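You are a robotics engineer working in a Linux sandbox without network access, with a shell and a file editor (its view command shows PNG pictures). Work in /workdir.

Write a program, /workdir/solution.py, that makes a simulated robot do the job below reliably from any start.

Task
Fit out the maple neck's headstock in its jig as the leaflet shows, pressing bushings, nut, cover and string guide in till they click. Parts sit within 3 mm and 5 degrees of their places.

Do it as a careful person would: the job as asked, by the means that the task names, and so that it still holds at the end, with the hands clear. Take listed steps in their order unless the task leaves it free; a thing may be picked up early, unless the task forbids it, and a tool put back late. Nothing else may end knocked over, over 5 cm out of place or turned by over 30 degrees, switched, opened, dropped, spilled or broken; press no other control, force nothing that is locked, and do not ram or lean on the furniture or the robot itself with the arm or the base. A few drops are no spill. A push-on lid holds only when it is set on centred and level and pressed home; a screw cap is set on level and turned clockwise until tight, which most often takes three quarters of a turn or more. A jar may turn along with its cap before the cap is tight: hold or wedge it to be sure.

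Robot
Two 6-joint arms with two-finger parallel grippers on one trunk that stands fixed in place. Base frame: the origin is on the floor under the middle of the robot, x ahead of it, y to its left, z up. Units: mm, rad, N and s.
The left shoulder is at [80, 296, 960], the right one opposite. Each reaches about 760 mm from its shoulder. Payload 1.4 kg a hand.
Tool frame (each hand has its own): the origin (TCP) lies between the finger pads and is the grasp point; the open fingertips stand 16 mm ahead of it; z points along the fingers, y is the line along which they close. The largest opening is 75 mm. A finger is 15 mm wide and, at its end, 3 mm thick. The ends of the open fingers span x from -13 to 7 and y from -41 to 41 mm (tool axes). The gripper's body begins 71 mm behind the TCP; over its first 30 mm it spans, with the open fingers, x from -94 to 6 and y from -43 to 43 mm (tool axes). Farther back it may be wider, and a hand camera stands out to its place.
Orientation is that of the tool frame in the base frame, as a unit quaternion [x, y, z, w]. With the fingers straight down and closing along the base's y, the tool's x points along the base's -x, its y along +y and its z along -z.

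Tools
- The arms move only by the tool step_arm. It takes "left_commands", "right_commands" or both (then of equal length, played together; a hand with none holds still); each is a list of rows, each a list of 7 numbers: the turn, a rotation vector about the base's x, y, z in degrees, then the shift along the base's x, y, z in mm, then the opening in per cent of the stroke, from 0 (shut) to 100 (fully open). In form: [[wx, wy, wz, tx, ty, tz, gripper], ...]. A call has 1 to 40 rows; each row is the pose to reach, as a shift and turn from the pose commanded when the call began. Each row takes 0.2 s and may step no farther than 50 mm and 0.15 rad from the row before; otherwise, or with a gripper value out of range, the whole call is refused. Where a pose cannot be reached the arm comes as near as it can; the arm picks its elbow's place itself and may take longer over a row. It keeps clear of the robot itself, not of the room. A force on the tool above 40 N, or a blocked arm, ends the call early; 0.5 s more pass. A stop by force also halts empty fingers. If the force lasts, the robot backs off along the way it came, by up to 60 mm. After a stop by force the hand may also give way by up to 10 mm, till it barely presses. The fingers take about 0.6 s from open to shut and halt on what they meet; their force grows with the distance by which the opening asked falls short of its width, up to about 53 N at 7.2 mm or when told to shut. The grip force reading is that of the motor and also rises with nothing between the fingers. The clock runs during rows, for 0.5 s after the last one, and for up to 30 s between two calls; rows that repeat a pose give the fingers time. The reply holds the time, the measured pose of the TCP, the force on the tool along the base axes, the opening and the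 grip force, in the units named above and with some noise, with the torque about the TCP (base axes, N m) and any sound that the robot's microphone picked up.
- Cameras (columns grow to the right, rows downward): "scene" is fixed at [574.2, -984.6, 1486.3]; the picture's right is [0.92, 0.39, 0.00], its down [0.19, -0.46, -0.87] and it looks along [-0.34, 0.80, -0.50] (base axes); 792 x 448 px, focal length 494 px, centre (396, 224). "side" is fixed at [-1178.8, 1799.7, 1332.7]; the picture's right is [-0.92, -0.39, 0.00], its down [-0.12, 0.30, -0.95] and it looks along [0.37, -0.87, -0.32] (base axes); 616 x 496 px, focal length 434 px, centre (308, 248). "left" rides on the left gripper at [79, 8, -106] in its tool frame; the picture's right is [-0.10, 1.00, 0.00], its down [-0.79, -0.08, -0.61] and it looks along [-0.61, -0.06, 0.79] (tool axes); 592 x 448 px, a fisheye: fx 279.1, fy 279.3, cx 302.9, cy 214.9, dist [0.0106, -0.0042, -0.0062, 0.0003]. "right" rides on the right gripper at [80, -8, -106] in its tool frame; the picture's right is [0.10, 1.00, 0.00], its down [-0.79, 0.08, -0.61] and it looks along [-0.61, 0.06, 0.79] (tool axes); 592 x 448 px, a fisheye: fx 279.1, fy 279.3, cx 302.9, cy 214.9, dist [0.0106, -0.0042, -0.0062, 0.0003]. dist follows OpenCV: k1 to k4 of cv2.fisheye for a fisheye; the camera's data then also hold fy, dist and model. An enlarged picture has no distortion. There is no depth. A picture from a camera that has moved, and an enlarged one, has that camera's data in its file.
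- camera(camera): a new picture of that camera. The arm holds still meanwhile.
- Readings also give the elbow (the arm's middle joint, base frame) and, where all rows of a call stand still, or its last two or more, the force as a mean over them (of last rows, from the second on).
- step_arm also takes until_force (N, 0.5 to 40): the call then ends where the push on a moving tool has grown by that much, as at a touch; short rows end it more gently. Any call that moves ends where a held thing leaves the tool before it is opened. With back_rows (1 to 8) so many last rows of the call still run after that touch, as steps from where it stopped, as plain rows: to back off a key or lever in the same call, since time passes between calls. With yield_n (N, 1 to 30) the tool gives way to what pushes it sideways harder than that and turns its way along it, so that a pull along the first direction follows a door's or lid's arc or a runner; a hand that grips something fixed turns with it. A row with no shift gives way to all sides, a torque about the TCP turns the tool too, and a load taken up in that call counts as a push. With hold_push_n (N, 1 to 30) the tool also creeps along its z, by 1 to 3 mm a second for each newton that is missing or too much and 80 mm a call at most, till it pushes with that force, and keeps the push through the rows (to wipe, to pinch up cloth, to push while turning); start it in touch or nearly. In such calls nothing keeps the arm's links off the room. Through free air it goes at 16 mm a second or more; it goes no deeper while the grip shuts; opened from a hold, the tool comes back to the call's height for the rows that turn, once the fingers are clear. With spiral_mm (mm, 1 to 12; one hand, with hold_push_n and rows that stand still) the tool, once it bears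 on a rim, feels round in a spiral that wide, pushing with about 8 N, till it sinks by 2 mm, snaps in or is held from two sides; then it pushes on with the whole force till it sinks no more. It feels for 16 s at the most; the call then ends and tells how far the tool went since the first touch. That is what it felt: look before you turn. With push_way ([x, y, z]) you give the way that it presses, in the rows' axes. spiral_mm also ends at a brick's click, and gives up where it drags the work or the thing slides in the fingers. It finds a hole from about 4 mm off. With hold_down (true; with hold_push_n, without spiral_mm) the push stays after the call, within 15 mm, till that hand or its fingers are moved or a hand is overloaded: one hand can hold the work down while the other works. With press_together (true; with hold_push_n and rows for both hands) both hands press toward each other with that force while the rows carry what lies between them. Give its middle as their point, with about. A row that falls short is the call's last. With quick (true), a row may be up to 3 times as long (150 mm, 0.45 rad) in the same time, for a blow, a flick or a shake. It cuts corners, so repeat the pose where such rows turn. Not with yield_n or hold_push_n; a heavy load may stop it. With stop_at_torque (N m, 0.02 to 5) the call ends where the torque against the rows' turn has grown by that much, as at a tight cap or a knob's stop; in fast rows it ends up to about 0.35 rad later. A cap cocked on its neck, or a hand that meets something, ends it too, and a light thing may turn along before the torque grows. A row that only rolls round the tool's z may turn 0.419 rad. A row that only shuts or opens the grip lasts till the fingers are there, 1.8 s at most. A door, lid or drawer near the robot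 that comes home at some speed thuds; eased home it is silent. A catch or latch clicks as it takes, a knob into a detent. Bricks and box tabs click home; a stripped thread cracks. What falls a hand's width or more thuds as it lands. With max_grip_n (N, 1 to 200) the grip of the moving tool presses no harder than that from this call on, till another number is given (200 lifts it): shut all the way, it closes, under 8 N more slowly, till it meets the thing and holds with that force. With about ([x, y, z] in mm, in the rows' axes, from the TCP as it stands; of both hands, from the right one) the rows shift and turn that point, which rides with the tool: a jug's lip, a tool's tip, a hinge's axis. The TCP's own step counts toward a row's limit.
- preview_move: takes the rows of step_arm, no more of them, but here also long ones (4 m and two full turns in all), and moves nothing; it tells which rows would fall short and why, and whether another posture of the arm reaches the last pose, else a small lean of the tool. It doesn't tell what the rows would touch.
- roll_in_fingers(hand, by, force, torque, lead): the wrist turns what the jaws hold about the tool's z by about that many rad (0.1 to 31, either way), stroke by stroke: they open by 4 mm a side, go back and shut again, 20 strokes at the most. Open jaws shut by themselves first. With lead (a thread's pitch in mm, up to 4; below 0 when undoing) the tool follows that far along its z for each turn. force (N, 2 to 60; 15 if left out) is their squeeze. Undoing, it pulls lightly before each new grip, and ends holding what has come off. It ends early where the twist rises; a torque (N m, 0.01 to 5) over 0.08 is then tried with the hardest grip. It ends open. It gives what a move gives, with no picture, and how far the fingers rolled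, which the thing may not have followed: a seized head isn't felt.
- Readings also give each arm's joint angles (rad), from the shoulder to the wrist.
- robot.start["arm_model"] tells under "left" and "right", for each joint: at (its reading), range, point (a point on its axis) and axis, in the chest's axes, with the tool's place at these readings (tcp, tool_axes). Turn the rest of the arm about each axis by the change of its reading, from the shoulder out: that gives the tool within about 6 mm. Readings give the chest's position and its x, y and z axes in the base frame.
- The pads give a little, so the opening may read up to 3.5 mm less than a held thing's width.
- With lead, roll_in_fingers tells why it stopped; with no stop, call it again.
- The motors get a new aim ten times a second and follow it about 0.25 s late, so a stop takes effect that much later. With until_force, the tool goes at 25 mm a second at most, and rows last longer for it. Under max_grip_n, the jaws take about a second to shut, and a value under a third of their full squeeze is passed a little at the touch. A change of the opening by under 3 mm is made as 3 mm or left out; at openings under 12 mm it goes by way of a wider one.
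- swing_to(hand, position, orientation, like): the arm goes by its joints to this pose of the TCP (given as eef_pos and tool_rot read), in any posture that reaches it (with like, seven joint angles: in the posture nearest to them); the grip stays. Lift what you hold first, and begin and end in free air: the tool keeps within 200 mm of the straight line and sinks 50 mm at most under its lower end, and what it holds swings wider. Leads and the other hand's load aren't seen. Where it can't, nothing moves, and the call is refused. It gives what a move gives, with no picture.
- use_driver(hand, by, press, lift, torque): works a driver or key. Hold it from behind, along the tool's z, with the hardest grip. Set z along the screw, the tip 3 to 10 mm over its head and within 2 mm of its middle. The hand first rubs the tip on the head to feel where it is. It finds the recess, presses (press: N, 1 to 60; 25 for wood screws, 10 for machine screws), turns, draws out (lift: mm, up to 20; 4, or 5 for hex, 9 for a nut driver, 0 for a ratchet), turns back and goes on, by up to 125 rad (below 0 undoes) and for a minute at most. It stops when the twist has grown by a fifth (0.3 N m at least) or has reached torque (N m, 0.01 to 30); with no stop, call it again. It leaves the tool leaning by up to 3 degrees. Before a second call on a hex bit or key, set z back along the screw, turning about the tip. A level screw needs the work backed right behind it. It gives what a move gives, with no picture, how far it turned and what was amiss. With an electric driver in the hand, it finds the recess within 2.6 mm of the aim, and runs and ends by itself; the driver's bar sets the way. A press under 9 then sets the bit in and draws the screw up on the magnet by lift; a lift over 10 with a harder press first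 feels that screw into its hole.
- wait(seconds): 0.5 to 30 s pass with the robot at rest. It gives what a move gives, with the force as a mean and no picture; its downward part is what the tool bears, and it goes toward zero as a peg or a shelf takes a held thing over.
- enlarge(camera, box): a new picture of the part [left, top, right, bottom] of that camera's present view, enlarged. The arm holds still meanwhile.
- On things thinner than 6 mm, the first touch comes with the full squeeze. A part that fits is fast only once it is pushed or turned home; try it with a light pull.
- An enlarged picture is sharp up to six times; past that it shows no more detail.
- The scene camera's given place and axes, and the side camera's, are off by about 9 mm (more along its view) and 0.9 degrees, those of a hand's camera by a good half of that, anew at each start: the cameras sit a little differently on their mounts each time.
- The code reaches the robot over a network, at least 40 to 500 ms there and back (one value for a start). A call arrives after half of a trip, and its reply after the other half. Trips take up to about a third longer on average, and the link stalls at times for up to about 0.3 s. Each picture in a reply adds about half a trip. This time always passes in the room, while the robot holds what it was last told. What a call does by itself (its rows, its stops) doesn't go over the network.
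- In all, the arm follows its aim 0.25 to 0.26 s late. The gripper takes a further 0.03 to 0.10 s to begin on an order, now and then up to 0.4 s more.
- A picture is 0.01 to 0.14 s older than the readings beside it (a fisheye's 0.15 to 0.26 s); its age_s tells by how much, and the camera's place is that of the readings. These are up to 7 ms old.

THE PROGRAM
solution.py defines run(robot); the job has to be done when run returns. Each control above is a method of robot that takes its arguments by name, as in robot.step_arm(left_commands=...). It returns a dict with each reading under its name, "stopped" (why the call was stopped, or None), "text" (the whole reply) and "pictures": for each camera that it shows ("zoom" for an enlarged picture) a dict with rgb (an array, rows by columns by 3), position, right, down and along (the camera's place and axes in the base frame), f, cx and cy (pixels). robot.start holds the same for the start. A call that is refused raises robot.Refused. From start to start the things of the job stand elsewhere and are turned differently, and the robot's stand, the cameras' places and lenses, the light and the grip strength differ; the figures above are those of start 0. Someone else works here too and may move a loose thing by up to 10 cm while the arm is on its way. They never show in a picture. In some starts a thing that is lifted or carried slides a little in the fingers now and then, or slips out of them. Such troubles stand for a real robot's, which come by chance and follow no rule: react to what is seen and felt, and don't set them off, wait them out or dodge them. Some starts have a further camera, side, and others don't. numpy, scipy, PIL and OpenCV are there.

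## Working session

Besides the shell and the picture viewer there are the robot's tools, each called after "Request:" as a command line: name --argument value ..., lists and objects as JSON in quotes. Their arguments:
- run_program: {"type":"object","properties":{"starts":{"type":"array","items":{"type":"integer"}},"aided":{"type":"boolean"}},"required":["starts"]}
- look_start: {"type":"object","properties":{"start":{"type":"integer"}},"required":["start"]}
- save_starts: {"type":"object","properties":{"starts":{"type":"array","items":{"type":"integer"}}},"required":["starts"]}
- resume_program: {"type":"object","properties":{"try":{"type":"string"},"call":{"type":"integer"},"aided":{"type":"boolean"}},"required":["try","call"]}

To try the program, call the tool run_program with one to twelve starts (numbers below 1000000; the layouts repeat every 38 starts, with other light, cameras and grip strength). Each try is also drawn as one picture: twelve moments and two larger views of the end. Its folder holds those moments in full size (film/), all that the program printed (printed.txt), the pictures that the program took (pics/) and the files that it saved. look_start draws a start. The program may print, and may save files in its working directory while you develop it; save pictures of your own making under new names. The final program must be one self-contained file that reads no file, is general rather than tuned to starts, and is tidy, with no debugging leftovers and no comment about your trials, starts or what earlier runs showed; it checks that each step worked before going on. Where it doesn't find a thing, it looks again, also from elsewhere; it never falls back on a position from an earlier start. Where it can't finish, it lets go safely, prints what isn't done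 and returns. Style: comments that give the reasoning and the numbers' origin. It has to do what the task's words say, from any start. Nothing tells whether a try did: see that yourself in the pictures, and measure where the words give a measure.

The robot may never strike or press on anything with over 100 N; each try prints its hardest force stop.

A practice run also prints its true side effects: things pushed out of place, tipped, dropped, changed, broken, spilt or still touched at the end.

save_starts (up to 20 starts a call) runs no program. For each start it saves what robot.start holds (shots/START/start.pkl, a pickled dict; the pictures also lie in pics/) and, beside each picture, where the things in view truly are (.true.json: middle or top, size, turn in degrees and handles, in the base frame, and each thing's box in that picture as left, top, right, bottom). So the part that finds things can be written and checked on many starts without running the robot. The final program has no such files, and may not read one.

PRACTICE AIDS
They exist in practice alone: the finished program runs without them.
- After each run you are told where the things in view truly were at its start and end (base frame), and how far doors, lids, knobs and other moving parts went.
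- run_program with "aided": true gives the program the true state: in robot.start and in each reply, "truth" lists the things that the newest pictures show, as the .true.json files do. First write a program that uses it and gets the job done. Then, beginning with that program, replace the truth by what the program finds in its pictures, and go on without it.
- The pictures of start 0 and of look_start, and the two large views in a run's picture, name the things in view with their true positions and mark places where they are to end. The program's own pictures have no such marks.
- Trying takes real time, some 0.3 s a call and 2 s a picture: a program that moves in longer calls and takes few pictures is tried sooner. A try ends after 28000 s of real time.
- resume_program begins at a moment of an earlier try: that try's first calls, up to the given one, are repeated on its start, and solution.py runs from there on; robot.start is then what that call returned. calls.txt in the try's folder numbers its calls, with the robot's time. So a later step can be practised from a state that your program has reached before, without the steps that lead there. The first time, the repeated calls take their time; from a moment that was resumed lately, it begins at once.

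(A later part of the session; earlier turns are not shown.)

```bash
cd /workdir; cat dev/src/g_hands.py dev/src/h_neck.py
```

```text
# --------------------------------------------------------------------------- handling

class Hands(Eyes):
    """Picks parts up and puts them down."""

    def pick(self, arm, part, grasp):
        """Take a part. Gives its pose in the tool's frame, or None if it lies otherwise than was thought."""
        kind, thought = part.kind, part.T
        arm.opening = kind.opening
        self.go(arm, raised(part.T @ grasp, kind.top - kind.tips + 25))
        if not self.examine(arm, part, turned(part.T, part.T[:3, 3], [0] if kind.round else (0, -8, 8)), 10):
            part.T = None
            raise Failure(f'the {kind.name} is no longer where it was')
        moved = gap(thought, part.T)
        if norm(moved[:3]) > 4 or norm(moved[3:]) > 0.1:
            return None
        goal, point = part.T @ grasp, carry(inv(grasp), (0, 0, kind.height))
        above = raised(goal, kind.top - kind.tips + 3)
        arm.move(above, 12)
        arm.land(goal, point, (1.5, 0.9))
        miss = carry(inv(arm.tool()) @ goal, point) - point
        arm.grip(0)
        print('   grip', miss, arm.width)  # DEV
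        self.check_hold(arm, part)
        arm.move(raised(arm.tool(), 12), 4)
        return shift(miss[0], 0, miss[2]) @ inv(grasp)  # closing has centred it between the fingers

    @staticmethod
    def check_hold(arm, part):
        if not -3.5 < arm.width - part.kind.width < 1.0:  # the pads give
            raise Failure(f'the {part.kind.name} is not in the fingers')

    def regard(self, arm, part, held, base):
        """See how the part sits in the fingers and, in the same picture, where the base is."""
        kind = part.kind
        view = self.bench.mask(arm.look(around(carry(arm.tool() @ held, (0, 0, kind.height / 2)), 45)), part)
        frame = view.tool @ shift(*carry(held, (0, 0, kind.height)))
        fit = Fit(kind.shape, [view], view.tool @ held, (2, 0.5, 2, 0.02, 0.08, 0.06), 2.5, frame=frame)
        fit = Fit(kind.shape, [view], fit.T, (1, 0.4, 1, 0.02, 0.05, 0.05), 1.0, frame=frame)
        print('   held', s6(inv(view.tool @ held) @ fit.T), '%.2f %d' % (fit.support, fit.count))  # DEV
        if fit.support > 0.5:
            held = inv(view.tool) @ fit.T
        view.cover(kind.shape, view.tool @ held)
        local = Fit(base.shape, [view], base.T, (1.5, 1.5, 0.6, 0.004, 0.004, 0.005), 3.0)
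        print('   base', s6(inv(base.T) @ local.T), '%.2f %d' % (local.support, local.count))  # DEV
        return held, local.T if local.support > 0.5 else base.T

    def carry_to(self, arm, part, held, goal):
        part.T = None
        self.go(arm, goal @ inv(held), max(18, -(arm.tool()[:3, :3] @ held[:3, 3])[2]))
        self.check_hold(arm, part)

    def let_go(self, arm, part, held):
        """Open the fingers round a part that stands, and back off upward."""
        kind = part.kind
        arm.ease()
        part.T = arm.tool() @ held
        arm.grip(kind.opening)
        arm.move(raised(arm.tool(), kind.top - kind.tips + 25), 8)

    def set_down(self, arm, part, held, goal):
        self.carry_to(arm, part, held, raised(goal, 8))
        arm.push(goal @ inv(held), (0, 0, -2), held[:3, 3])
        self.let_go(arm, part, held)
        part.T = shift(*part.T[:2, 3], goal[2, 3]) @ spin(z=yaw_of(part.T))

    def enter(self, arm, kind, held, goal, foot):
        """Bring a peg into its hole as one does by feel: tipped, so that `foot`, a point of its edge, is lowest.

        That point dips into the hole from some mm off and is slid against the hole's wall,
        which lines the peg up. Then the peg is set upright and sinks. A bushing goes onto its
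        post the same way, with the edge of its bore.
        """
        low = goal[:3, :3] @ unit(foot if kind.round else np.sign(foot))
        way = -low if kind is BUSHINGS else low
        point, rim, down = carry(held, foot), carry(goal, foot) + (0, 0, kind.over), np.array([0, 0, -1.0])

        def tool(inside, depth, tip):
            turn = pose(turn=np.radians(tip) * np.cross(low, down)) @ shift(*-goal[:3, 3]) @ goal
            return shift(*rim - inside * way + depth * down) @ turn @ shift(*-foot) @ inv(held)

        def tell(name):  # DEV
            T = arm.tool() @ held  # DEV
            print('   %-6s' % name, carry(inv(goal) @ T, foot) - foot - (0, 0, kind.over), s6(inv(goal) @ T)[3:])  # DEV

        arm.land(tool(kind.inside, -2, kind.tip), point, (kind.inside / 2, 2.0))
        tell('land')
        arm.push(tool(kind.inside, 1, kind.tip), P_DOWN * down, point)
        tell('touch')
        arm.push(tool(0, 2, kind.tip), P_DOWN * down + P_SIDE * way, point)
        tell('slide')
        arm.push(tool(0, 3, 0), (P_DOWN + 1) * down + P_SIDE * 0.6 * way, point, 5)
        tell('right')
        arm.push(tool(0, 5, 0), 4 * down, point, 3)
        tell('sink')

    def thread(self, arm, kind, held, goal):
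        """Bring a bushing down its post and into the hole, pushing the post to the hole's middle if need be."""
        point, down = held[:3, 3], np.array([0, 0, -1.0])

        def height():
            print('   thread', s6(inv(goal) @ arm.tool() @ held))  # DEV
            return (inv(goal) @ arm.tool() @ held)[2, 3]

        arm.push(raised(goal, kind.entry - 2) @ inv(held), 2.5 * down, point, 5)
        for way in ring(0, 0, 0, 1, 5):
            if height() < kind.entry - 2:
                break
            arm.push(raised(goal, kind.entry - 3) @ inv(held), 3 * down + 2 * way, point, 3)
        arm.push(goal @ inv(held), 5 * down, point, 3)
        height()

    def insert(self, arm, part, held, base, goal):
        kind = part.kind
        seat = inv(base.T) @ goal
        self.carry_to(arm, part, held, raised(goal, kind.over + 8))
        for attempt in range(6):
            held, local = self.regard(arm, part, held, base)
            goal = start = local @ seat
            if kind is BUSHINGS:
                head = min(self.bench.all_of(HEADS), key=lambda head: norm((head.T - goal)[:3, 3]))
                start = shift(*(carry(local @ inv(base.T) @ head.T, (0, 0, HEADS.top)) - goal[:3, 3])[:2]) @ goal
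            foot = np.array(kind.feet[attempt % len(kind.feet)], float)
            self.enter(arm, kind, held, start, inv(start)[:3, :3] @ foot if kind.round else foot)
            if kind is BUSHINGS and (inv(goal) @ arm.tool() @ held)[2, 3] < kind.over - 2.5:
                self.thread(arm, kind, held, goal)
            self.check_hold(arm, part)
            if (inv(goal) @ arm.tool() @ held)[2, 3] < kind.entry - 2.5:
                break
            arm.move(raised(goal, kind.over + 8) @ inv(held), 5)
        else:
            raise Failure('not in')
        self.regard(arm, part, held, base)  # DEV
        self.let_go(arm, part, held)

    def press(self, arm, part):
        """Press a part that stands in its hole till it clicks."""
        kind, tool = part.kind, arm.tool()
        end, back, front = FINGER[0][:3]
        # Tilted fingertips press with their lower end.
        point = np.array([(back + front) / 2 - np.clip(tool[2, 0] / 0.15, -1, 1) * 4.5, 0, end])
        goal = shift(*carry(part.T, (0, 0, kind.top)) - carry(tool, point)) @ tool
        if kind.press:
            arm.land(raised(goal, 3), point, (1.2, 1.2))
            arm.grip(kind.press)
        else:
            arm.grip(kind.press)
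            arm.land(raised(goal, 2.5), point, (1.0, 1.5))
        for force in (3, 8, 13, 18, 23, 28):
            reply = arm.push(raised(arm.tool(), -2), (0, 0, -force), point, 3)
            print('   press', force, (arm.tool() - goal)[:3, 3] + (arm.tool() - goal)[:3, :3] @ point, reply['right_contact_force'], arm.width)  # DEV
            if 'click' in reply['text']:
                break
        arm.push(arm.tool(), (0, 0, 0), point, 3)
        arm.move(raised(goal, 28), 8)
        arm.grip(kind.opening)

    def standing_out(self, arm, part, seat):
        """How far the part stands out of its seat; None if it is not there."""
        kind = part.kind
        view = self.bench.mask(arm.look(around(seat[:3, 3] + (0, 0, kind.height / 2), 45)), part)
        floor = seat[2, 3] + kind.entry + 0.7
        fits = [Fit(kind.shape, [view], raised(seat, z), (0.5, 0.5, 3, 0.03, 0.03, 0.001 if kind.round else 0.04), 2.0, floor)
                for z in np.arange(0, kind.entry + 2, 2.5)]
        fit = max(fits, key=lambda fit: fit.support)
        print('   seated', s6(inv(seat) @ fit.T), '%.2f %d' % (fit.support, fit.count))  # DEV
        if fit.support > 0.55:
            part.T = fit.T
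            return fit.T[2, 3] - seat[2, 3]

    def inspect_heads(self):
        """Measure the machine heads against the jig in one picture."""
        bench, arm = self.bench, self.right
        middle = carry(bench.jig.T, (0, 0, PLATE))
        self.go(arm, vantage(arm, middle, 70, 10))
        picture = arm.look(around(middle, 75))
        local = Fit(JIG, [bench.mask(picture)], bench.jig.T, (2, 2, 0.5, 0.003, 0.003, 0.005), 2.5)
        print('jig', s6(inv(bench.jig.T) @ local.T), local.support, local.count)  # DEV
        picture.T = bench.jig.T @ inv(local.T) @ picture.T
        for head in bench.all_of(HEADS):
            picture.uncover()
            seat = min((bench.jig.T @ shift(x, y, POCKET) @ spin(z=0 if x > 0 else 180) for x, y in HOLES),
                       key=lambda T: norm((T - head.T)[:3, 3]))
            fit = Fit(HEAD, [bench.mask(picture, head)], seat, (0.7, 0.7, 0.15, 0.004, 0.004, 0.03), 1.5, BENCH + PLATE + 0.7)
            print('head', s6(inv(bench.jig.T) @ fit.T), '%.2f %d' % (fit.support, fit.count))  # DEV
            head.T = fit.T

# --------------------------------------------------------------------------- carrying the neck

NECK_OPENING = 62.0


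def neck_grip(bench, arm, places, side, ends):
    """The best grip (tool pose in the neck's frame) across the neck, at one of the places along it.

    It must serve at both `ends` of the move. A far jig is reached only with the fingers slanting
    outward: leaning, which the neck's round back suits, or tilted along it and skewed.
    """
    grid = np.array(list(itertools.product(places, range(-10, 36, 5), (0, 8, 16), range(0, 21, 5))))
    grips = np.array([shift(y=y) @ pinch(20, max(8, 2.5 + 31 * np.sin(np.radians(lean))), tilt, side * (90 - skew), -side * lean)
                      for y, tilt, skew, lean in grid])
    room = np.min([arm.room(raised(T, up) @ grips) for T in ends for up in (0, CRUISE - T[2, 3])], 0)
    tools = np.array([T @ grips for T in ends])
    points = hand_points(NECK_OPENING) @ np.swapaxes(tools[..., :3, :3], -1, -2) + tools[..., None, :3, 3]
    clear = bench.clearance(points, bench.neck).min((0, 2))
    cost = (3 * np.maximum(0, 1 - room / 0.3) ** 2 + 3 * np.maximum(0, 1 - clear) ** 2
            + (((grid - (places[0], 0, 0, 0)) / (150, 50, 14, 20)) ** 2).sum(1))
    if cost.min() > 20:
        raise Failure(f'the {arm.side} arm has no grip on the neck')
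    print('neck grip', arm.side, grid[cost.argmin()], cost.min(), room[cost.argmin()], clear[cost.argmin()])  # DEV
    return grips[cost.argmin()]


class NeckCarry:
    """Both hands take the neck from the bench to the jig."""

    POSTS = POCKET + HEADS.top - NECK_SEAT  # how far above its seat the neck meets the posts

    def __init__(self, eyes):
        self.eyes, self.bench, self.arms = eyes, eyes.bench, eyes.arms
        heads = [head.T for head in self.bench.all_of(HEADS)]
        self.seat = raised(self.bench.jig.T, NECK_SEAT)
        self.seat[:2, 3] = np.mean([carry(T, (0, 0, 30)) for T in heads], 0)[:2]
        # With the neck over the jig, only the buttons show beside it.
        self.buttons = Shape([Solid(carry(inv(self.seat) @ T, HEAD.solids[-1].points), WHITE) for T in heads], step=0.5)
        self.held = {}  # the neck's pose in each tool's frame
        self.bias = np.zeros((2, 3))  # what each hand's aim has been found to need

    def see(self, arm, T, spread, reach):
        view = hide_fingers(arm.look(around(carry(arm.tool(), (25, 0, 0)), 90)))
        fit = Fit(NECK, [view], T, spread, reach, frame=shift(*view.tool[:3, 3]))
        print('   neck', arm.side, s6(inv(view.tool) @ fit.T @ inv(T) @ view.tool), '%.2f %d' % (fit.support, fit.count))  # DEV
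        return view, fit

    def take(self):
        bench, ends = self.bench, (self.bench.neck.T, self.seat)
        grips = {arm: neck_grip(bench, arm, places, side, ends)
                 for arm, places, side in zip(self.arms, ((135, 120, 160), (470, 440, 400)), (1, -1))}
        self.eyes.busy = list(self.arms)
        for arm in self.arms:
            arm.opening = NECK_OPENING
            arm.travel(raised(bench.neck.T @ grips[arm], 40), CRUISE + 30)
        for arm in self.arms:
            view, fit = self.see(arm, bench.neck.T, (2, 2, 1, 0.005, 0.005, 0.01), 3.0)
            arm.land(fit.T @ grips[arm], (0, 0, 0), (1.5, 1.2))
            self.held[arm] = inv(arm.tool()) @ fit.T
        for arm in self.arms:
            arm.opening = 0
        run_arms({arm: [arm.q_aim] for arm in self.arms})
        print([arm.width for arm in self.arms])  # DEV
        for arm in self.arms:
            self.regard(arm)

    def regard(self, arm):
        view, fit = self.see(arm, arm.tool() @ self.held[arm], (2, 2, 2, 0.03, 0.05, 0.03), 3.0)
        self.held[arm] = inv(view.tool) @ fit.T
        return view

    def goals(self, T):
        return [shift(*bias) @ T @ inv(self.held[arm]) for arm, bias in zip(self.arms, self.bias)]

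    def bring(self, way, step):
        """Carry the neck through a list of poses."""
        plans = {arm: [arm.tool()] for arm in self.arms}
        for T in way:
            count = max(len(between(plans[arm][-1], goal, step)) for arm, goal in zip(self.arms, self.goals(T)))
            for arm, goal in zip(self.arms, self.goals(T)):
                plans[arm] += between(plans[arm][-1], goal, count=count)
        run_arms({arm: arm.aims(arm.through(poses[1:] + poses[-1:])) for arm, poses in plans.items()})

    def misses(self, height):
        """How far the headstock and the left hand are from their places with the neck at `height` over its seat."""
        right, left = self.arms
        view = self.regard(right)
        neck = view.tool @ self.held[right]
        view.cover(HEADSTOCK_BODY, neck)
        fit = Fit(self.buttons, [view], self.seat, (2, 2, 1, 0.002, 0.002, 0.003), 4.0)
        seat = fit.T if fit.support > 0.6 and fit.count > 20 else self.seat
        head = (raised(seat, height) - neck)[:3, 3]
        heel = (raised(self.seat, height) @ inv(self.held[left]) - left.tool())[:3, 3]
        heel[1] = head[1]
        print('   miss', height, head, heel, 'buttons', s6(inv(self.seat) @ fit.T), '%.2f %d' % (fit.support, fit.count))  # DEV
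        return np.array([head, heel])

    def settle(self, height, within, rise=6.0, tries=12):
        for count in range(1, tries + 1):
            self.bring([raised(self.seat, height + rise)] * 2 + [raised(self.seat, height + 3)], 4)
            for arm, goal in list(zip(self.arms, self.goals(raised(self.seat, height))))[::-1]:
                arm.glide(goal)
            miss = self.misses(height)
            if norm(miss[0, :2]) < within and abs(miss[0, 2]) < 2 and abs(miss[1, 0]) < 1.5:
                return miss
            self.bias += miss * [[0.75], [1]] / (0.7 + 0.5 * count)
        return miss
```

```bash
cd /workdir; for f in x9 x10 x11 lib; do echo "#### $f"; cat dev/$f.py; done
```

```text
#### x9

def neck(e):
    b=e.bench
    e.inspect_heads()
    c=NeckCarry(e);c.take();N=b.neck.T
    for a in e.arms: a.load=2.5
    c.bring([raised(N,15)],5)
    c.bring([raised(N,70),raised(N,70),raised(c.seat,41)],20);c.regard(e.left)
    c.bias+=0.6*c.misses(41)
    for k in range(5):
        c.settle(c.POSTS+3,1.2,tries=6)
        for h in (-1,-5):
            e.right.glide(c.goals(raised(c.seat,c.POSTS+h))[0]);m=c.misses(c.POSTS+h)
        if m[0,2]>-3: break
    else: return
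    c.bring([raised(c.seat,14)],3);c.misses(14)
    c.settle(3,0.8,5,tries=5)
    for a in e.arms: a.load=0
    for a,g in zip(e.arms,c.goals(c.seat)): a.glide(g)
    c.misses(0)
    for a in e.arms: a.opening=NECK_OPENING
    run_arms({a:[a.q_aim] for a in e.arms})
    for a in e.arms: a.move(raised(a.tool(),50),10)
    b.neck=Thing(NECK,c.seat)
    e.go(e.right,vantage(e.right,carry(c.seat,(0,20,14)),70,10))
    v=b.mask(e.right.look(around(carry(c.seat,(0,20,14)),70)))
    f=Fit(NECK,[v],c.seat,(3,3,1,.01,.01,.02),3.0);print(s6(inv(c.seat)@f.T),f.support)
    b.neck.T=f.T
    checkpoint(e,'neck')
def run(robot):
    e=restore(robot,'/workdir/runs/031_start5/ck_heads.pkl')
    neck(e)
#### x10

P_DOWN,P_SIDE=2.5,2.5
HEADS.feet=[(-10.8,8.8,0),(-10.8,-8.8,0)];HEADS.inside=3.5;HEADS.tip=8
def heads(e):
    b=e.bench
    for x,y in HOLES[::-1]:
        seat=b.jig.T@shift(x,y,POCKET)@spin(z=0 if x>0 else 180)
        loose=[p for p in b.all_of(HEADS) if not p.done and p.T is not None]
        part=min(loose,key=lambda p:next_move(b,e.arms,p,seat)[0])
        for k in range(4):
            cost,arm,grasp,goal,last=next_move(b,e.arms,part,seat)
            print('move',s6(part.T),'cost %.2f'%cost,arm.side,s6(goal),last,'tilt %.0f'%lean_of(grasp@spin(y=180)))
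            held=e.pick(arm,part,grasp)
            if held is None: continue
            if last:
                e.insert(arm,part,held,b.jig,goal);e.standing_out(arm,part,seat);part.done=True;break
            e.set_down(arm,part,held,goal)
    e.inspect_heads()
def run(robot):
    e=restore(robot,'/workdir/runs/024_start5/ck_survey.pkl');b=e.bench
    e.busy=[e.busy]
    for a in e.arms: a.load=0;a.force=np.zeros(3)
    heads(e)
    checkpoint(e,'heads')
#### x11

P_DOWN,P_SIDE=2.5,2.0
HEADS.feet=[(-10.8,8.8,0),(-10.8,-8.8,0)];HEADS.inside=3.5;HEADS.tip=8
NUTS.feet=[(0,3,0)];NUTS.inside=2.0;NUTS.tip=5
COVERS.feet=[(-4,-8,0),(-4,8,0),(4,-8,0)];COVERS.inside=3.0;COVERS.tip=9
GUIDES.feet=[(-2,0,0),(0,2,0),(0,-2,0)];GUIDES.inside=1.8;GUIDES.tip=12
BUSHINGS.feet=[(-3.2,0,0),(0,3.2,0),(0,-3.2,0)];BUSHINGS.inside=1.8;BUSHINGS.tip=12
def posts(e):
    b=e.bench;N=b.neck.T
    e.go(e.right,vantage(e.right,carry(N,(0,20,14)),70,10))
    v=hide_fingers(e.right.look(around(carry(N,(0,20,14)),70)))
    f=Fit(NECK,[v],N,(3,3,1,.01,.01,.02),3.0);print(s6(inv(N)@f.T),f.support)
    N=b.neck.T=f.T
    for h in b.all_of(HEADS):
        x,y=min(HOLES,key=lambda p:norm(carry(N,(*p,0))[:2]-h.T[:2,3]))
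        T=N@shift(x,y,-13)@spin(z=0 if x>0 else 180)
        f=Fit(POST,[v],T,(1.5,1.5,0.3,.002,.002,.002),2.0,floor=N[2,3]+14.5);print(x,y,s6(inv(N)@f.T),f.support);h.T=f.T
def fit(e,kind,seat):
    b=e.bench
    loose=[p for p in b.all_of(kind) if not p.done and p.T is not None]
    part=min(loose,key=lambda p:p.T[1,3])
    for k in range(5):
        cost,arm,grasp,goal,last=next_move(b,e.arms,part,seat)
        print('move',kind.name,s6(part.T),'cost %.2f'%cost,arm.side,s6(goal),last,'tilt %.0f'%lean_of(grasp@spin(y=180)))
        held=e.pick(arm,part,grasp)
        if held is None: continue
        if last:
            e.insert(arm,part,held,b.neck,goal);e.standing_out(arm,part,goal);e.press(arm,part);e.standing_out(arm,part,goal);part.done=True;break
        e.set_down(arm,part,held,goal)
def run(robot):
    e=restore(robot,'/workdir/runs/032_start5/ck_neck.pkl');b=e.bench
    posts(e)
    for x,y in HOLES[:2]: fit(e,BUSHINGS,b.neck.T@shift(x,y,7.6))
    fit(e,NUTS,b.neck.T@shift(*NUT_SLOT))
    fit(e,COVERS,b.neck.T@shift(0,76,6.7))
    fit(e,GUIDES,b.neck.T@shift(0,19,6))
#### lib
import sys,glob,pickle,os,json,time
from PIL import Image,ImageDraw
for _f in sorted(glob.glob('/workdir/dev/src/*.py')): exec(compile(open(_f).read(),_f,'exec'))
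np.set_printoptions(precision=2,suppress=True,linewidth=170)
def overlay(view,items,text='',floor=-1e9,out=None):
    a=np.array(view.lens['rgb']);a=np.where(view.clear[...,None]>0,a,(a*0.6+[0,0,70]).astype('u1'))
    im=Image.fromarray(a.astype('u1'));d=ImageDraw.Draw(im)
    for k,(sh,T) in enumerate(items):
        for u in view.edges(sh,T,floor)[2]: d.rectangle([u[0],u[1],u[0]+1,u[1]+1],fill=['red','lime','cyan','magenta'][k%4])
    d.text((3,3),text,fill='red')
    return im
def sheet(ims,cols,out='v/a.png',scale=1):
    w=max(i.width for i in ims);h=max(i.height for i in ims);M=Image.new('RGB',(w*cols,h*((len(ims)+cols-1)//cols)))
    for k,i in enumerate(ims): M.paste(i,(k%cols*w,k//cols*h))
    if scale!=1: M=M.resize((int(M.width*scale),int(M.height*scale)),Image.LANCZOS)
    M.save(out)
def sfm_views():
    st,V,X=pickle.load(open('/workdir/dev/sfm3.pkl','rb'));Q,t,s=pickle.load(open('/workdir/dev/align.pkl','rb'))
    for v in V:
        T=np.eye(4);T[:3,3]=s*Q@v['P']+t;T[:3,:3]=Q@v['Rt'];v['T']=T
    return st,V
def camT(c):
    T=np.eye(4);T[:3,:3]=Rotation.from_matrix(np.array([c['right'],c['down'],c['along']]).T).as_matrix();T[:3,3]=c['position'];return T
def show6(T): s=six_of(T);return np.r_[s[:3],np.degrees(s[3:])]
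from scipy.optimize import least_squares
from scipy.spatial import cKDTree
def measure(build,p0,views,fixed=(),reaches=(1.5,1,.6,.4,.3),floor=-1e9,quiet=False,sig=None):
    """build(p) -> list of (shape,T) or per-view list via callable; refines parameters"""
    names=[k for k in p0 if k not in fixed];x=np.array([p0[k] for k in names],float);x00=x.copy()
    P=lambda x:type('P',(),{**p0,**dict(zip(names,x))})
    def contours(x):
        items=build(P(x));out=[]
        for i,v in enumerate(views):
            it=items(i) if callable(items) else items
            e=[(v.edges(sh,T,floor),T) for sh,T in it]
            out.append((np.vstack([a[2] for a,T in e]),np.vstack([a[3] for a,T in e]),np.vstack([a[1] for a,T in e]),np.concatenate([v.lens['f']/carry(inv(v.T)@T,a[0])[:,2] for a,T in e])))
        return out
    for rg in reaches:
        M=[]
        for v,(px,n,tone,sc) in zip(views,contours(x)):
            if len(px)<3: M.append(None);continue
            d,s=find_edges(v,px,n,tone,np.maximum(rg*sc,2));ok=s>0.06
            M.append((px[ok]+d[ok,None]*n[ok],px[ok],n[ok],sc[ok]))
        def res(x):
            r=[]
            for m,(px,n,tone,sc) in zip(M,contours(x)):
                if m is None or not len(m[0]): continue
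                j=cKDTree(np.c_[px,n*8]).query(np.c_[m[1],m[2]*8])[1]
                nn=unit(n[j]+m[2]);r.append(((m[0]-px[j])*nn).sum(1)/m[3]*np.minimum(1,m[3]/5))
            return np.concatenate(r)
        r0=res(x);J=np.array([np.clip((res(x+0.05*e)-res(x-0.05*e))/0.1,-30,30) for e in np.eye(len(x))]).T;dx=np.zeros(len(x))
        for _ in range(10):
            w=1/(1+((r0+J@dx)/(rg/3))**2)**2;H=J.T@(J*w[:,None])+0.05*np.eye(len(x));dx=-np.linalg.solve(H,J.T@(r0*w)+0.05*(x-x00))
        x=x+dx
    sd=np.sqrt(np.diag(np.linalg.inv(H)))*0.15
    if not quiet: print(len(r0),'pts med %.3f'%np.median(np.abs(r0+J@dx)),' '.join('%s=%.2f%s'%(k,v,'(%.1f)'%s if s>0.1 else '') for k,v,s in zip(names,x,sd)))
    return P(x)
def crop(view,items,P,mm,out=440,floor=-1e9,text=''):
    u=view.project(np.array(P,float));h=mm*view.lens['f']/norm(view.T[:3,3]-P)
    im=Image.fromarray(view.lens['rgb']).transform((out,out),Image.EXTENT,(u[0]-h+.5,u[1]-h+.5,u[0]+h+.5,u[1]+h+.5),Image.BICUBIC);d=ImageDraw.Draw(im)
    for k,(sh,T) in enumerate(items):
        for q in (view.edges(sh,T,floor)[2]-u+h)*out/2/h: d.rectangle([q[0]-.5,q[1]-.5,q[0]+.5,q[1]+.5],fill=['red','lime','cyan','magenta'][k%4])
    d.text((2,2),text,fill='red');return im
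class Run:
    def __init__(s,n):
        s.dir=n if os.path.isdir(str(n)) else sorted(glob.glob('/workdir/runs/%03d_*'%int(n)))[0]
        s.log=pickle.load(open(s.dir+'/log.pkl','rb'))
        fs=[f for f in sorted(glob.glob(s.dir+'/pics/*.png'),key=lambda f:int(os.path.basename(f).split('_')[0])) if not os.path.basename(f).startswith('000_')]
        s.info={v['n']:v for v in s.log['views']};s.files={}
        k=max(0,len(fs)-len(s.log['views']))
        for v in s.log['views']:
            if k<len(fs): s.files[v['n']]=fs[k];k+=1
    def view(s,n,hide=None):
        v=s.info[n];w=View(dict(v['lens'],rgb=np.array(Image.open(s.files[n]).convert('RGB'))),v['T']);w.tool=v['tool'];w.width=v['width'];w.n=n;w.side=v['side'];w.state=v['state']
        if hide is not None: hide_fingers(w,hide)
        return w
    def fits(s,lo=0,hi=1e9): return [f for f in s.log['notes'] if f['kind']=='fit' and lo<=f['views'][-1]<=hi]
    def show(s,lo,hi,cols=4,scale=.75,hide=1.5,out='v/a.png'):
        ims=[]
        for n in s.info:
            if lo<=n<=hi:
                fs=[f for f in s.fits(n,n) if f['shape']!='?']
                best={}
                for f in fs: best[f['shape'],tuple((f['T'][:2,3]/15).round())]=f
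                ims.append(overlay(s.view(n,hide),[(globals()[f['shape']],f['T']) for f in best.values()],'%d '%n+' '.join('%s %.2f/%d'%(f['shape'],f['support'],f['count']) for f in best.values())))
        sheet(ims,cols,out,scale)
def load_ck(path):
    G=globals()
    class U(pickle.Unpickler):
        def persistent_load(s,n): return None if n=='robot' else G[n]
        def find_class(s,m,n):
            if m in('<run_path>','solution','__main__'):
                o=G[n.split('.')[0]]
                for a in n.split('.')[1:]: o=getattr(o,a)
                return o
            return super().find_class(m,n)
    return U(open(path,'rb')).load()
```

View /workdir/start0/pics/000_scene.png

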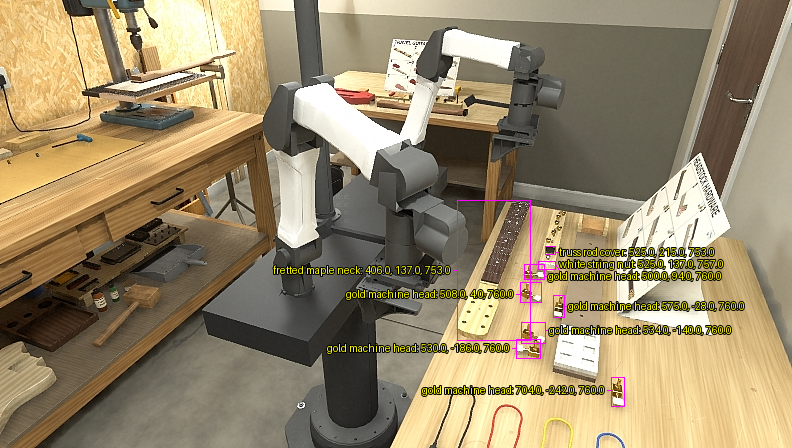

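```bash
cd /workdir; cat runs/034_start5/printed.txt | cut -c1-220
```

```text
[ 0.09 -1.01 -0.06 -0.    0.07 -0.03] 0.9279279279279279
-21 -38 [-21.38 -37.98 -12.96  -0.    -0.02 180.  ] 0.9304347826086956
-21 38 [ -21.08   37.54  -13.02    0.06   -0.19 -180.  ] 0.8956521739130435
-21 0 [ -21.26   -0.3   -13.01   -0.04   -0.14 -180.  ] 0.8260869565217391
21 38 [ 20.46  37.4  -13.05  -0.08  -0.01  -0.  ] 0.7433628318584071
21 -38 [ 20.51 -38.12 -13.    -0.02   0.03   0.  ] 0.8070175438596491
21 0 [ 20.48  -0.26 -13.    -0.04   0.02   0.  ] 0.7767857142857143
move bushing [411.12 163.51 751.84  -0.03  -0.03   0.96] cost 0.55 right [ 508.53 -280.79  777.2    -0.09    0.15  -43.73] True tilt 25
   see bushing [408.23 164.09 751.8    0.02   0.     0.96] 0.97 155
   land 7 [0.11 0.27 0.3 ] [0.97 1.2  3.18]
   grip [-0.37  0.11 -0.16] 12.8
   held [ 0.2   0.16  1.53  1.12 -0.12 -1.95] 0.99 80
   base [-0.71 -1.84 -0.34  0.08 -0.12 -0.25] 0.93 115
   land 2 [ 0.48 -0.44  0.4 ] [ 1.82 -1.9   1.61]
   land   [-1.97 -1.26  1.6 ] [ 7.78 -8.36  0.27]
   touch  [-2.1  -1.88 -0.89] [ 8.43 -8.23 -0.17]
   slide  [-0.    0.01 -0.25] [ 8.55 -8.75  0.09]
   right  [ -2.82  -0.27 -10.77] [-0.02  0.8  -0.16]
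   sink   [ -2.93  -0.6  -10.3 ] [-0.21  0.71  0.01]
   thread [-2.73 -0.88  7.41 -0.08  0.58  0.  ]
   thread [-1.47  0.56  7.38  0.25  0.26  0.01]
   thread [-1.82 -0.2   4.97  0.3   0.65 -0.05]
   thread [-2.77 -0.07  4.45 -0.06  0.44  0.12]
   thread [-2.41 -0.27  4.34 -0.19  0.31  0.19]
   thread [-2.57  0.21  4.17  0.18  0.53  0.39]
   held [ 0.65  0.66 -0.66 -0.84 -0.22  1.9 ] 0.99 67
   base [-1.45  0.07 -0.07  0.06 -0.11 -0.08] 0.94 120
   land 2 [-0.55  0.12  1.78] [ 2.6  -1.1   0.77]
   land   [-0.78  1.59  0.22] [-9.01 -8.13 -0.05]
   touch  [-2.77  2.35 -1.64] [-8.99 -8.2   0.19]
   slide  [ 0.31 -1.29 -1.87] [-8.72 -8.33  0.02]
   right  [-0.16 -1.46 -7.12] [-0.02  0.22 -0.04]
   sink   [-0.34 -1.58 -6.45] [-0.3   0.09 -0.16]
   thread [-0.5  -0.7   3.91 -0.21  0.08 -0.31]
   thread [-0.68 -0.92  3.22 -0.3  -0.01  0.3 ]
   held [ 1.11  1.23 -0.28 -7.23  7.07 -0.81] 0.91 55
   base [-2.12  0.   -1.33  0.1   0.02 -0.03] 1.00 109
   seated [-0.27 -0.02 -0.17 -0.83  1.07 -0.  ] 1.00 48
   land 4 [-0.11  0.13  0.3 ] [ 2.11 -0.79  1.3 ]
   press 3 [ 0.04 -0.12  1.91] [-1.1, -1.0, 6.6] 7.8
   press 8 [-0.43 -0.68  1.02] [0.7, -0.2, 12.4] 7.8
   press 13 [-0.96 -0.76  0.2 ] [1.8, -0.1, 16.6] 7.8
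   #52 heard: snap
   press 18 [-2.32  0.4  -1.7 ] [0.2, -1.5, 21.0] 7.8
   press 23 [-6.21 -0.8  -5.05] [0.2, -0.5, 25.3] 7.8
   press 28 [-8.74 -0.38 -8.91] [1.3, -0.9, 29.8] 7.8
   seated [-0.87  0.45 -1.66 -1.76  3.08 -0.  ] 0.98 50
move bushing [414.39 217.72 751.84  -0.01   0.03   0.93] cost 1.34 left [308.1   -1.85 739.71   0.     0.    15.  ] False tilt 5
   see bushing [413.76 217.31 751.84   0.07   0.03   0.94] 0.96 158
   land 6 [-0.54 -0.24  0.02] [ 1.85 -1.5   1.1 ]
   grip [ 0.07 -0.59 -0.03] 13.0
move bushing [307.55  -0.24 739.71   0.     0.    15.2 ] cost 0.08 right [ 507.68 -242.8   777.18   -0.03    0.17    1.27] True tilt 5
   see bushing [308.23  -0.43 739.71  -0.08   0.07  15.15] 0.98 155
   land 3 [ 0.35 -0.09  0.5 ] [-0.53  0.81  0.43]
   grip [-0.22 -0.32 -0.49] 13.0
   held [ 0.1   0.13 -0.29 -0.13  1.01 -0.25] 0.84 92
   base [-0.67 -0.03  0.07  0.04  0.05 -0.12] 1.00 105
   land 8 [0.29 1.51 1.08] [ 0.89 -0.56 -0.03]
   land   [-2.2  -1.46  0.91] [ -0.31 -11.69  -0.19]
   touch  [-4.38  1.92  0.12] [ -0.43 -11.87   0.4 ]
   slide  [ 2.3   0.76 -2.23] [  0.17 -12.32   0.2 ]
   right  [  1.75   1.14 -12.72] [ 0.21 -0.38  0.04]
   sink   [  0.94   0.68 -11.59] [ 0.27 -0.21  0.15]
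   thread [ 0.9   0.57  4.96  0.42 -0.23 -0.37]
   thread [ 1.82  0.57  3.27  0.08 -0.43 -0.02]
   thread [ 1.03  1.03  2.53 -0.32 -0.18  0.26]
   held [ 1.42  1.08 -2.19 -1.71  2.22  0.67] 0.90 51
   base [-0.52  0.84 -0.82 -0.05  0.    0.1 ] 1.00 56
   seated [-0.33  0.05  1.23 -1.16  2.41 -0.  ] 0.97 91
   land 3 [-0.89  0.53 -0.39] [ 0.53 -1.43  0.18]
   press 3 [-0.24 -0.58  0.36] [-3.6, -1.6, 4.0] 8.1
   press 8 [-0.6  -0.51 -0.6 ] [0.8, -0.2, 10.9] 8.1
   press 13 [-1.15 -0.52 -1.49] [-0.5, 0.4, 15.5] 8.1
   #114 heard: snap
   press 18 [-1.03 -0.35 -2.78] [-1.6, -1.1, 20.2] 8.1
   press 23 [-1.34 -0.32 -3.89] [-1.6, -0.4, 25.5] 8.1
   press 28 [-4.95 -0.8  -9.15] [-0.5, -0.6, 29.3] 7.8
   seated [-0.87  0.59 -0.2  -2.91  2.08 -0.  ] 0.95 61
move nut [422.73  45.71 751.84  -0.01  -0.     1.06] cost 0.08 right [ 526.17 -127.66  789.97   -0.03    0.17    1.27] True tilt 10
   see nut [422.12  46.38 751.85  -0.01  -0.     1.13] 0.97 181
   land 3 [ 0.53 -0.87 -0.06] [ 0.06  0.62 -0.06]
   grip [-0.49 -0.88  0.15] 4.9
   held [ 0.25 -0.08  0.51 -0.17  0.42 -0.03] 1.00 71
   base [-1.09  1.39 -0.05  0.14  0.03  0.01] 0.99 71
   land 3 [0.04 0.29 1.88] [1.63 0.91 0.97]
   land   [-0.06 -2.28  0.12] [-5.34  0.43 -0.04]
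   touch  [-0.3  -1.11 -1.47] [-5.    0.01  0.24]
   slide  [-0.49  0.34 -3.24] [-4.84  0.29 -0.04]
   right  [ 0.15 -0.95 -3.34] [ 0.21  0.16 -0.11]
   sink   [-0.08 -0.71 -3.29] [-0.05 -0.28  0.07]
   held [ 0.36 -0.01 -0.4  -0.21 -0.46 -0.1 ] 1.00 71
   base [-1.12  0.64  0.55  0.19  0.04 -0.08] 0.98 65
   seated [-0.14  0.77  1.28  0.29 -0.59  0.02] 0.96 99
   land 2 [ 0.77 -0.39  0.63] [-0.63  1.44  0.27]
   press 3 [-1.05  0.65  1.53] [11.0, 3.3, 3.3] 0.0
   press 8 [-1.49  0.75  0.47] [-0.3, -0.6, 4.7] 0.0
   #148 heard: snap
   press 13 [-2.09  0.44 -2.32] [4.4, 1.6, 16.3] 0.0
   press 18 [-2.72  1.21 -3.04] [-4.4, -2.6, 19.6] 0.0
   press 23 [-3.77  0.17 -4.76] [-1.4, -1.1, 25.3] 0.0
   press 28 [ -6.57   0.11 -10.59] [-3.5, -1.2, 28.7] 0.0
   seated [-0.22  1.55  0.21 -0.96 -1.08  0.11] 0.97 96
move truss rod cover [421.26 123.63 747.82  -0.04  -0.05   0.97] cost 2.34 right [ 526.99 -166.35  776.19   -0.03    0.17    1.27] True tilt 25
   see truss rod cover [419.66 123.98 747.78   0.01   0.03   1.3 ] 0.99 188
   land 4 [ 0.82 -0.66  0.23] [-1.04 -0.69 -3.05]
   grip [-0.83 -0.68  0.13] 28.7
   held [ 3.67  0.01 -1.75 -0.66 -0.81 -0.11] 1.00 103
   base [-1.31  1.18 -0.02 -0.07 -0.08 -0.07] 0.96 103
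   land 1 [1.01 1.02 1.95] [0. 0. 0.]
   land   [1.08 1.11 0.04] [ 6.36 -5.93  0.06]
   touch  [ 0.12  0.95 -1.93] [ 5.96 -5.93 -0.26]
   slide  [-1.09 -0.02 -2.22] [ 6.57 -6.11  0.19]
   right  [-3.26 -2.47 -2.27] [-0.21  0.15  0.13]
   sink   [-2.59 -2.02 -1.59] [-0.67  0.48 -0.15]
   held [ 1.02 -0.02 -0.69 -0.24 -0.26 -0.35] 0.99 104
   base [-0.89  0.23 -0.24  0.16 -0.22 -0.22] 0.94 83
   land 2 [ 0.06  1.38 -0.63] [ 1.16 -0.82  1.24]
   land   [ 2.04 -3.47  2.64] [-6.51 -6.14 -0.  ]
   touch  [ 0.26 -3.99 -2.68] [-7.13 -5.86 -0.17]
   slide  [-0.61 -1.94 -2.65] [-6.61 -5.91 -0.08]
   right  [-2.65 -0.69 -3.06] [-0.27  0.44  0.02]
   sink   [-2.18 -0.98 -2.76] [-0.11  0.56 -0.1 ]
   held [ 0.27  0.07 -0.15  0.17  0.19  0.3 ] 1.00 102
   base [-1.9   0.75 -0.5   0.12  0.19 -0.07] 1.00 57
   seated [-1.41 -0.08  3.55  0.01  1.3   0.28] 1.00 188
   land 8 [-2.13 -2.01 -1.85] [-4.46 -2.11 -4.97]
   press 3 [6.26 3.81 1.76] [1.2, 0.3, 3.9] 0.0
   press 8 [ 6.92  2.11 -6.76] [-5.1, -1.5, 9.2] 0.0
   press 13 [ 6.1   3.04 -7.87] [0.6, -0.7, 16.9] 0.0
   press 18 [ 4.44  1.68 -9.18] [-1.3, -0.7, 21.8] 0.0
   press 23 [  1.2    1.84 -12.12] [0.8, -0.9, 26.5] 0.0
   press 28 [ -1.29   0.72 -16.85] [-0.2, -0.7, 29.5] 0.0
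   seated [-0.13  0.65  9.12 -1.08  0.24 -1.42] 0.02 187
move string guide [422.07  81.69 743.85   0.03   0.02   0.96] cost 0.12 right [ 528.25 -223.34  775.51   -0.07    0.15  -28.73] True tilt 15
   see string guide [421.47  81.7  743.84  -0.02   0.01   0.96] 0.84 167
   land 3 [0.4  0.03 0.2 ] [0.17 1.25 2.4 ]
   grip [-0.34 -0.26 -0.12] 10.4
   held [ 2.67  1.13 -1.06 -2.09 -3.86  5.44] 0.96 116
   base [-0.79  0.11 -0.23  0.14 -0.03 -0.1 ] 1.00 97
   land 4 [-0.21  0.56  0.37] [ 2.31 -2.53  1.02]
   land   [2.   0.48 1.63] [  5.56 -10.12   0.03]
   touch  [-0.42  0.86 -1.69] [  5.42 -10.08  -0.14]
   slide  [-2.98 -0.51 -1.14] [  5.67 -10.33   0.09]
   right  [-5.36 -2.   -1.69] [-0.53  0.92  0.15]
   sink   [-5.11 -1.66 -1.74] [-0.46  0.98  0.18]
   held [-0.32  0.17  0.68  2.19 -0.39 -2.34] 0.95 116
   base [-0.97  1.32  0.33  0.12 -0.1  -0.03] 1.00 83
   land 2 [0.72 0.33 0.17] [ 0.56 -0.4   1.5 ]
   land   [ 0.37 -2.2   1.83] [-10.59  -5.74  -0.09]
   touch  [ 0.11 -1.57 -1.74] [-10.91  -5.65   0.14]
   slide  [-1.02  0.29 -1.28] [-10.33  -5.72  -0.01]
   right  [-1.81  2.24 -1.04] [0.2  0.08 0.31]
   sink   [-1.47  1.1  -1.65] [0.21 0.07 0.25]
   held [-0.    0.1  -0.07  0.22  0.17 -0.46] 0.92 120
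   base [-0.61  0.49  0.33  0.15 -0.08 -0.19] 1.00 90
   land 1 [-0.63  0.42  0.72] [0. 0. 0.]
   land   [-0.14  1.53  1.28] [10.57  5.51  0.18]
   touch  [-1.02  0.4  -1.8 ] [10.02  5.75 -0.22]
   slide  [-0.35 -0.54 -1.89] [10.6   5.94  0.05]
   right  [-0.52 -0.71 -1.67] [-0.23 -0.12 -0.07]
   sink   [-0.75  0.22 -1.84] [-0.26  0.13 -0.09]
   held [-0.04  0.02 -0.05  0.07  0.25  0.05] 0.89 116
   base [-0.71  0.67  0.28  0.07 -0.03 -0.03] 1.00 83
   land 4 [0.13 0.03 0.32] [ 1.93 -0.4   0.87]
   land   [1.46 0.77 1.68] [  5.63 -10.26   0.24]
   touch  [ 0.61  0.88 -5.67] [  5.42 -10.52  -0.  ]
   slide  [-0.75  0.23 -5.47] [  5.64 -10.45   0.02]
   right  [-1.15 -0.48 -7.89] [-0.27  0.26 -0.05]
   sink   [-0.06  0.08 -7.86] [-0.03  0.09  0.07]
   held [-0.51 -0.28 -0.1  -1.15  1.97 -0.39] 0.67 119
   base [-1.91  0.68 -0.28  0.05  0.04 -0.08] 1.00 75
   seated [-0.49  0.37 -0.01 -0.6   0.24  0.  ] 0.76 167
   land 2 [-0.64  0.08 -0.42] [-0.97  0.44 -0.75]
   press 3 [0.31 0.78 1.66] [-2.4, -1.6, 4.9] 0.0
   press 8 [0.16 0.58 0.73] [4.6, 0.7, 13.0] 0.0
   #257 heard: snap
   press 13 [-0.14  0.22 -0.88] [1.0, 0.5, 17.5] 0.0
   press 18 [-0.66  0.66 -1.79] [0.5, -0.2, 21.1] 0.0
   press 23 [-1.    0.22 -2.81] [-2.3, -1.0, 25.5] 0.0
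   press 28 [-4.72 -0.11 -8.45] [4.6, -0.3, 29.0] 0.0
   seated [-1.28  0.81 -1.94 -0.84 -0.03 -0.  ] 0.76 168
calls 264 pics 32 real 255 s cpu 8 s
```

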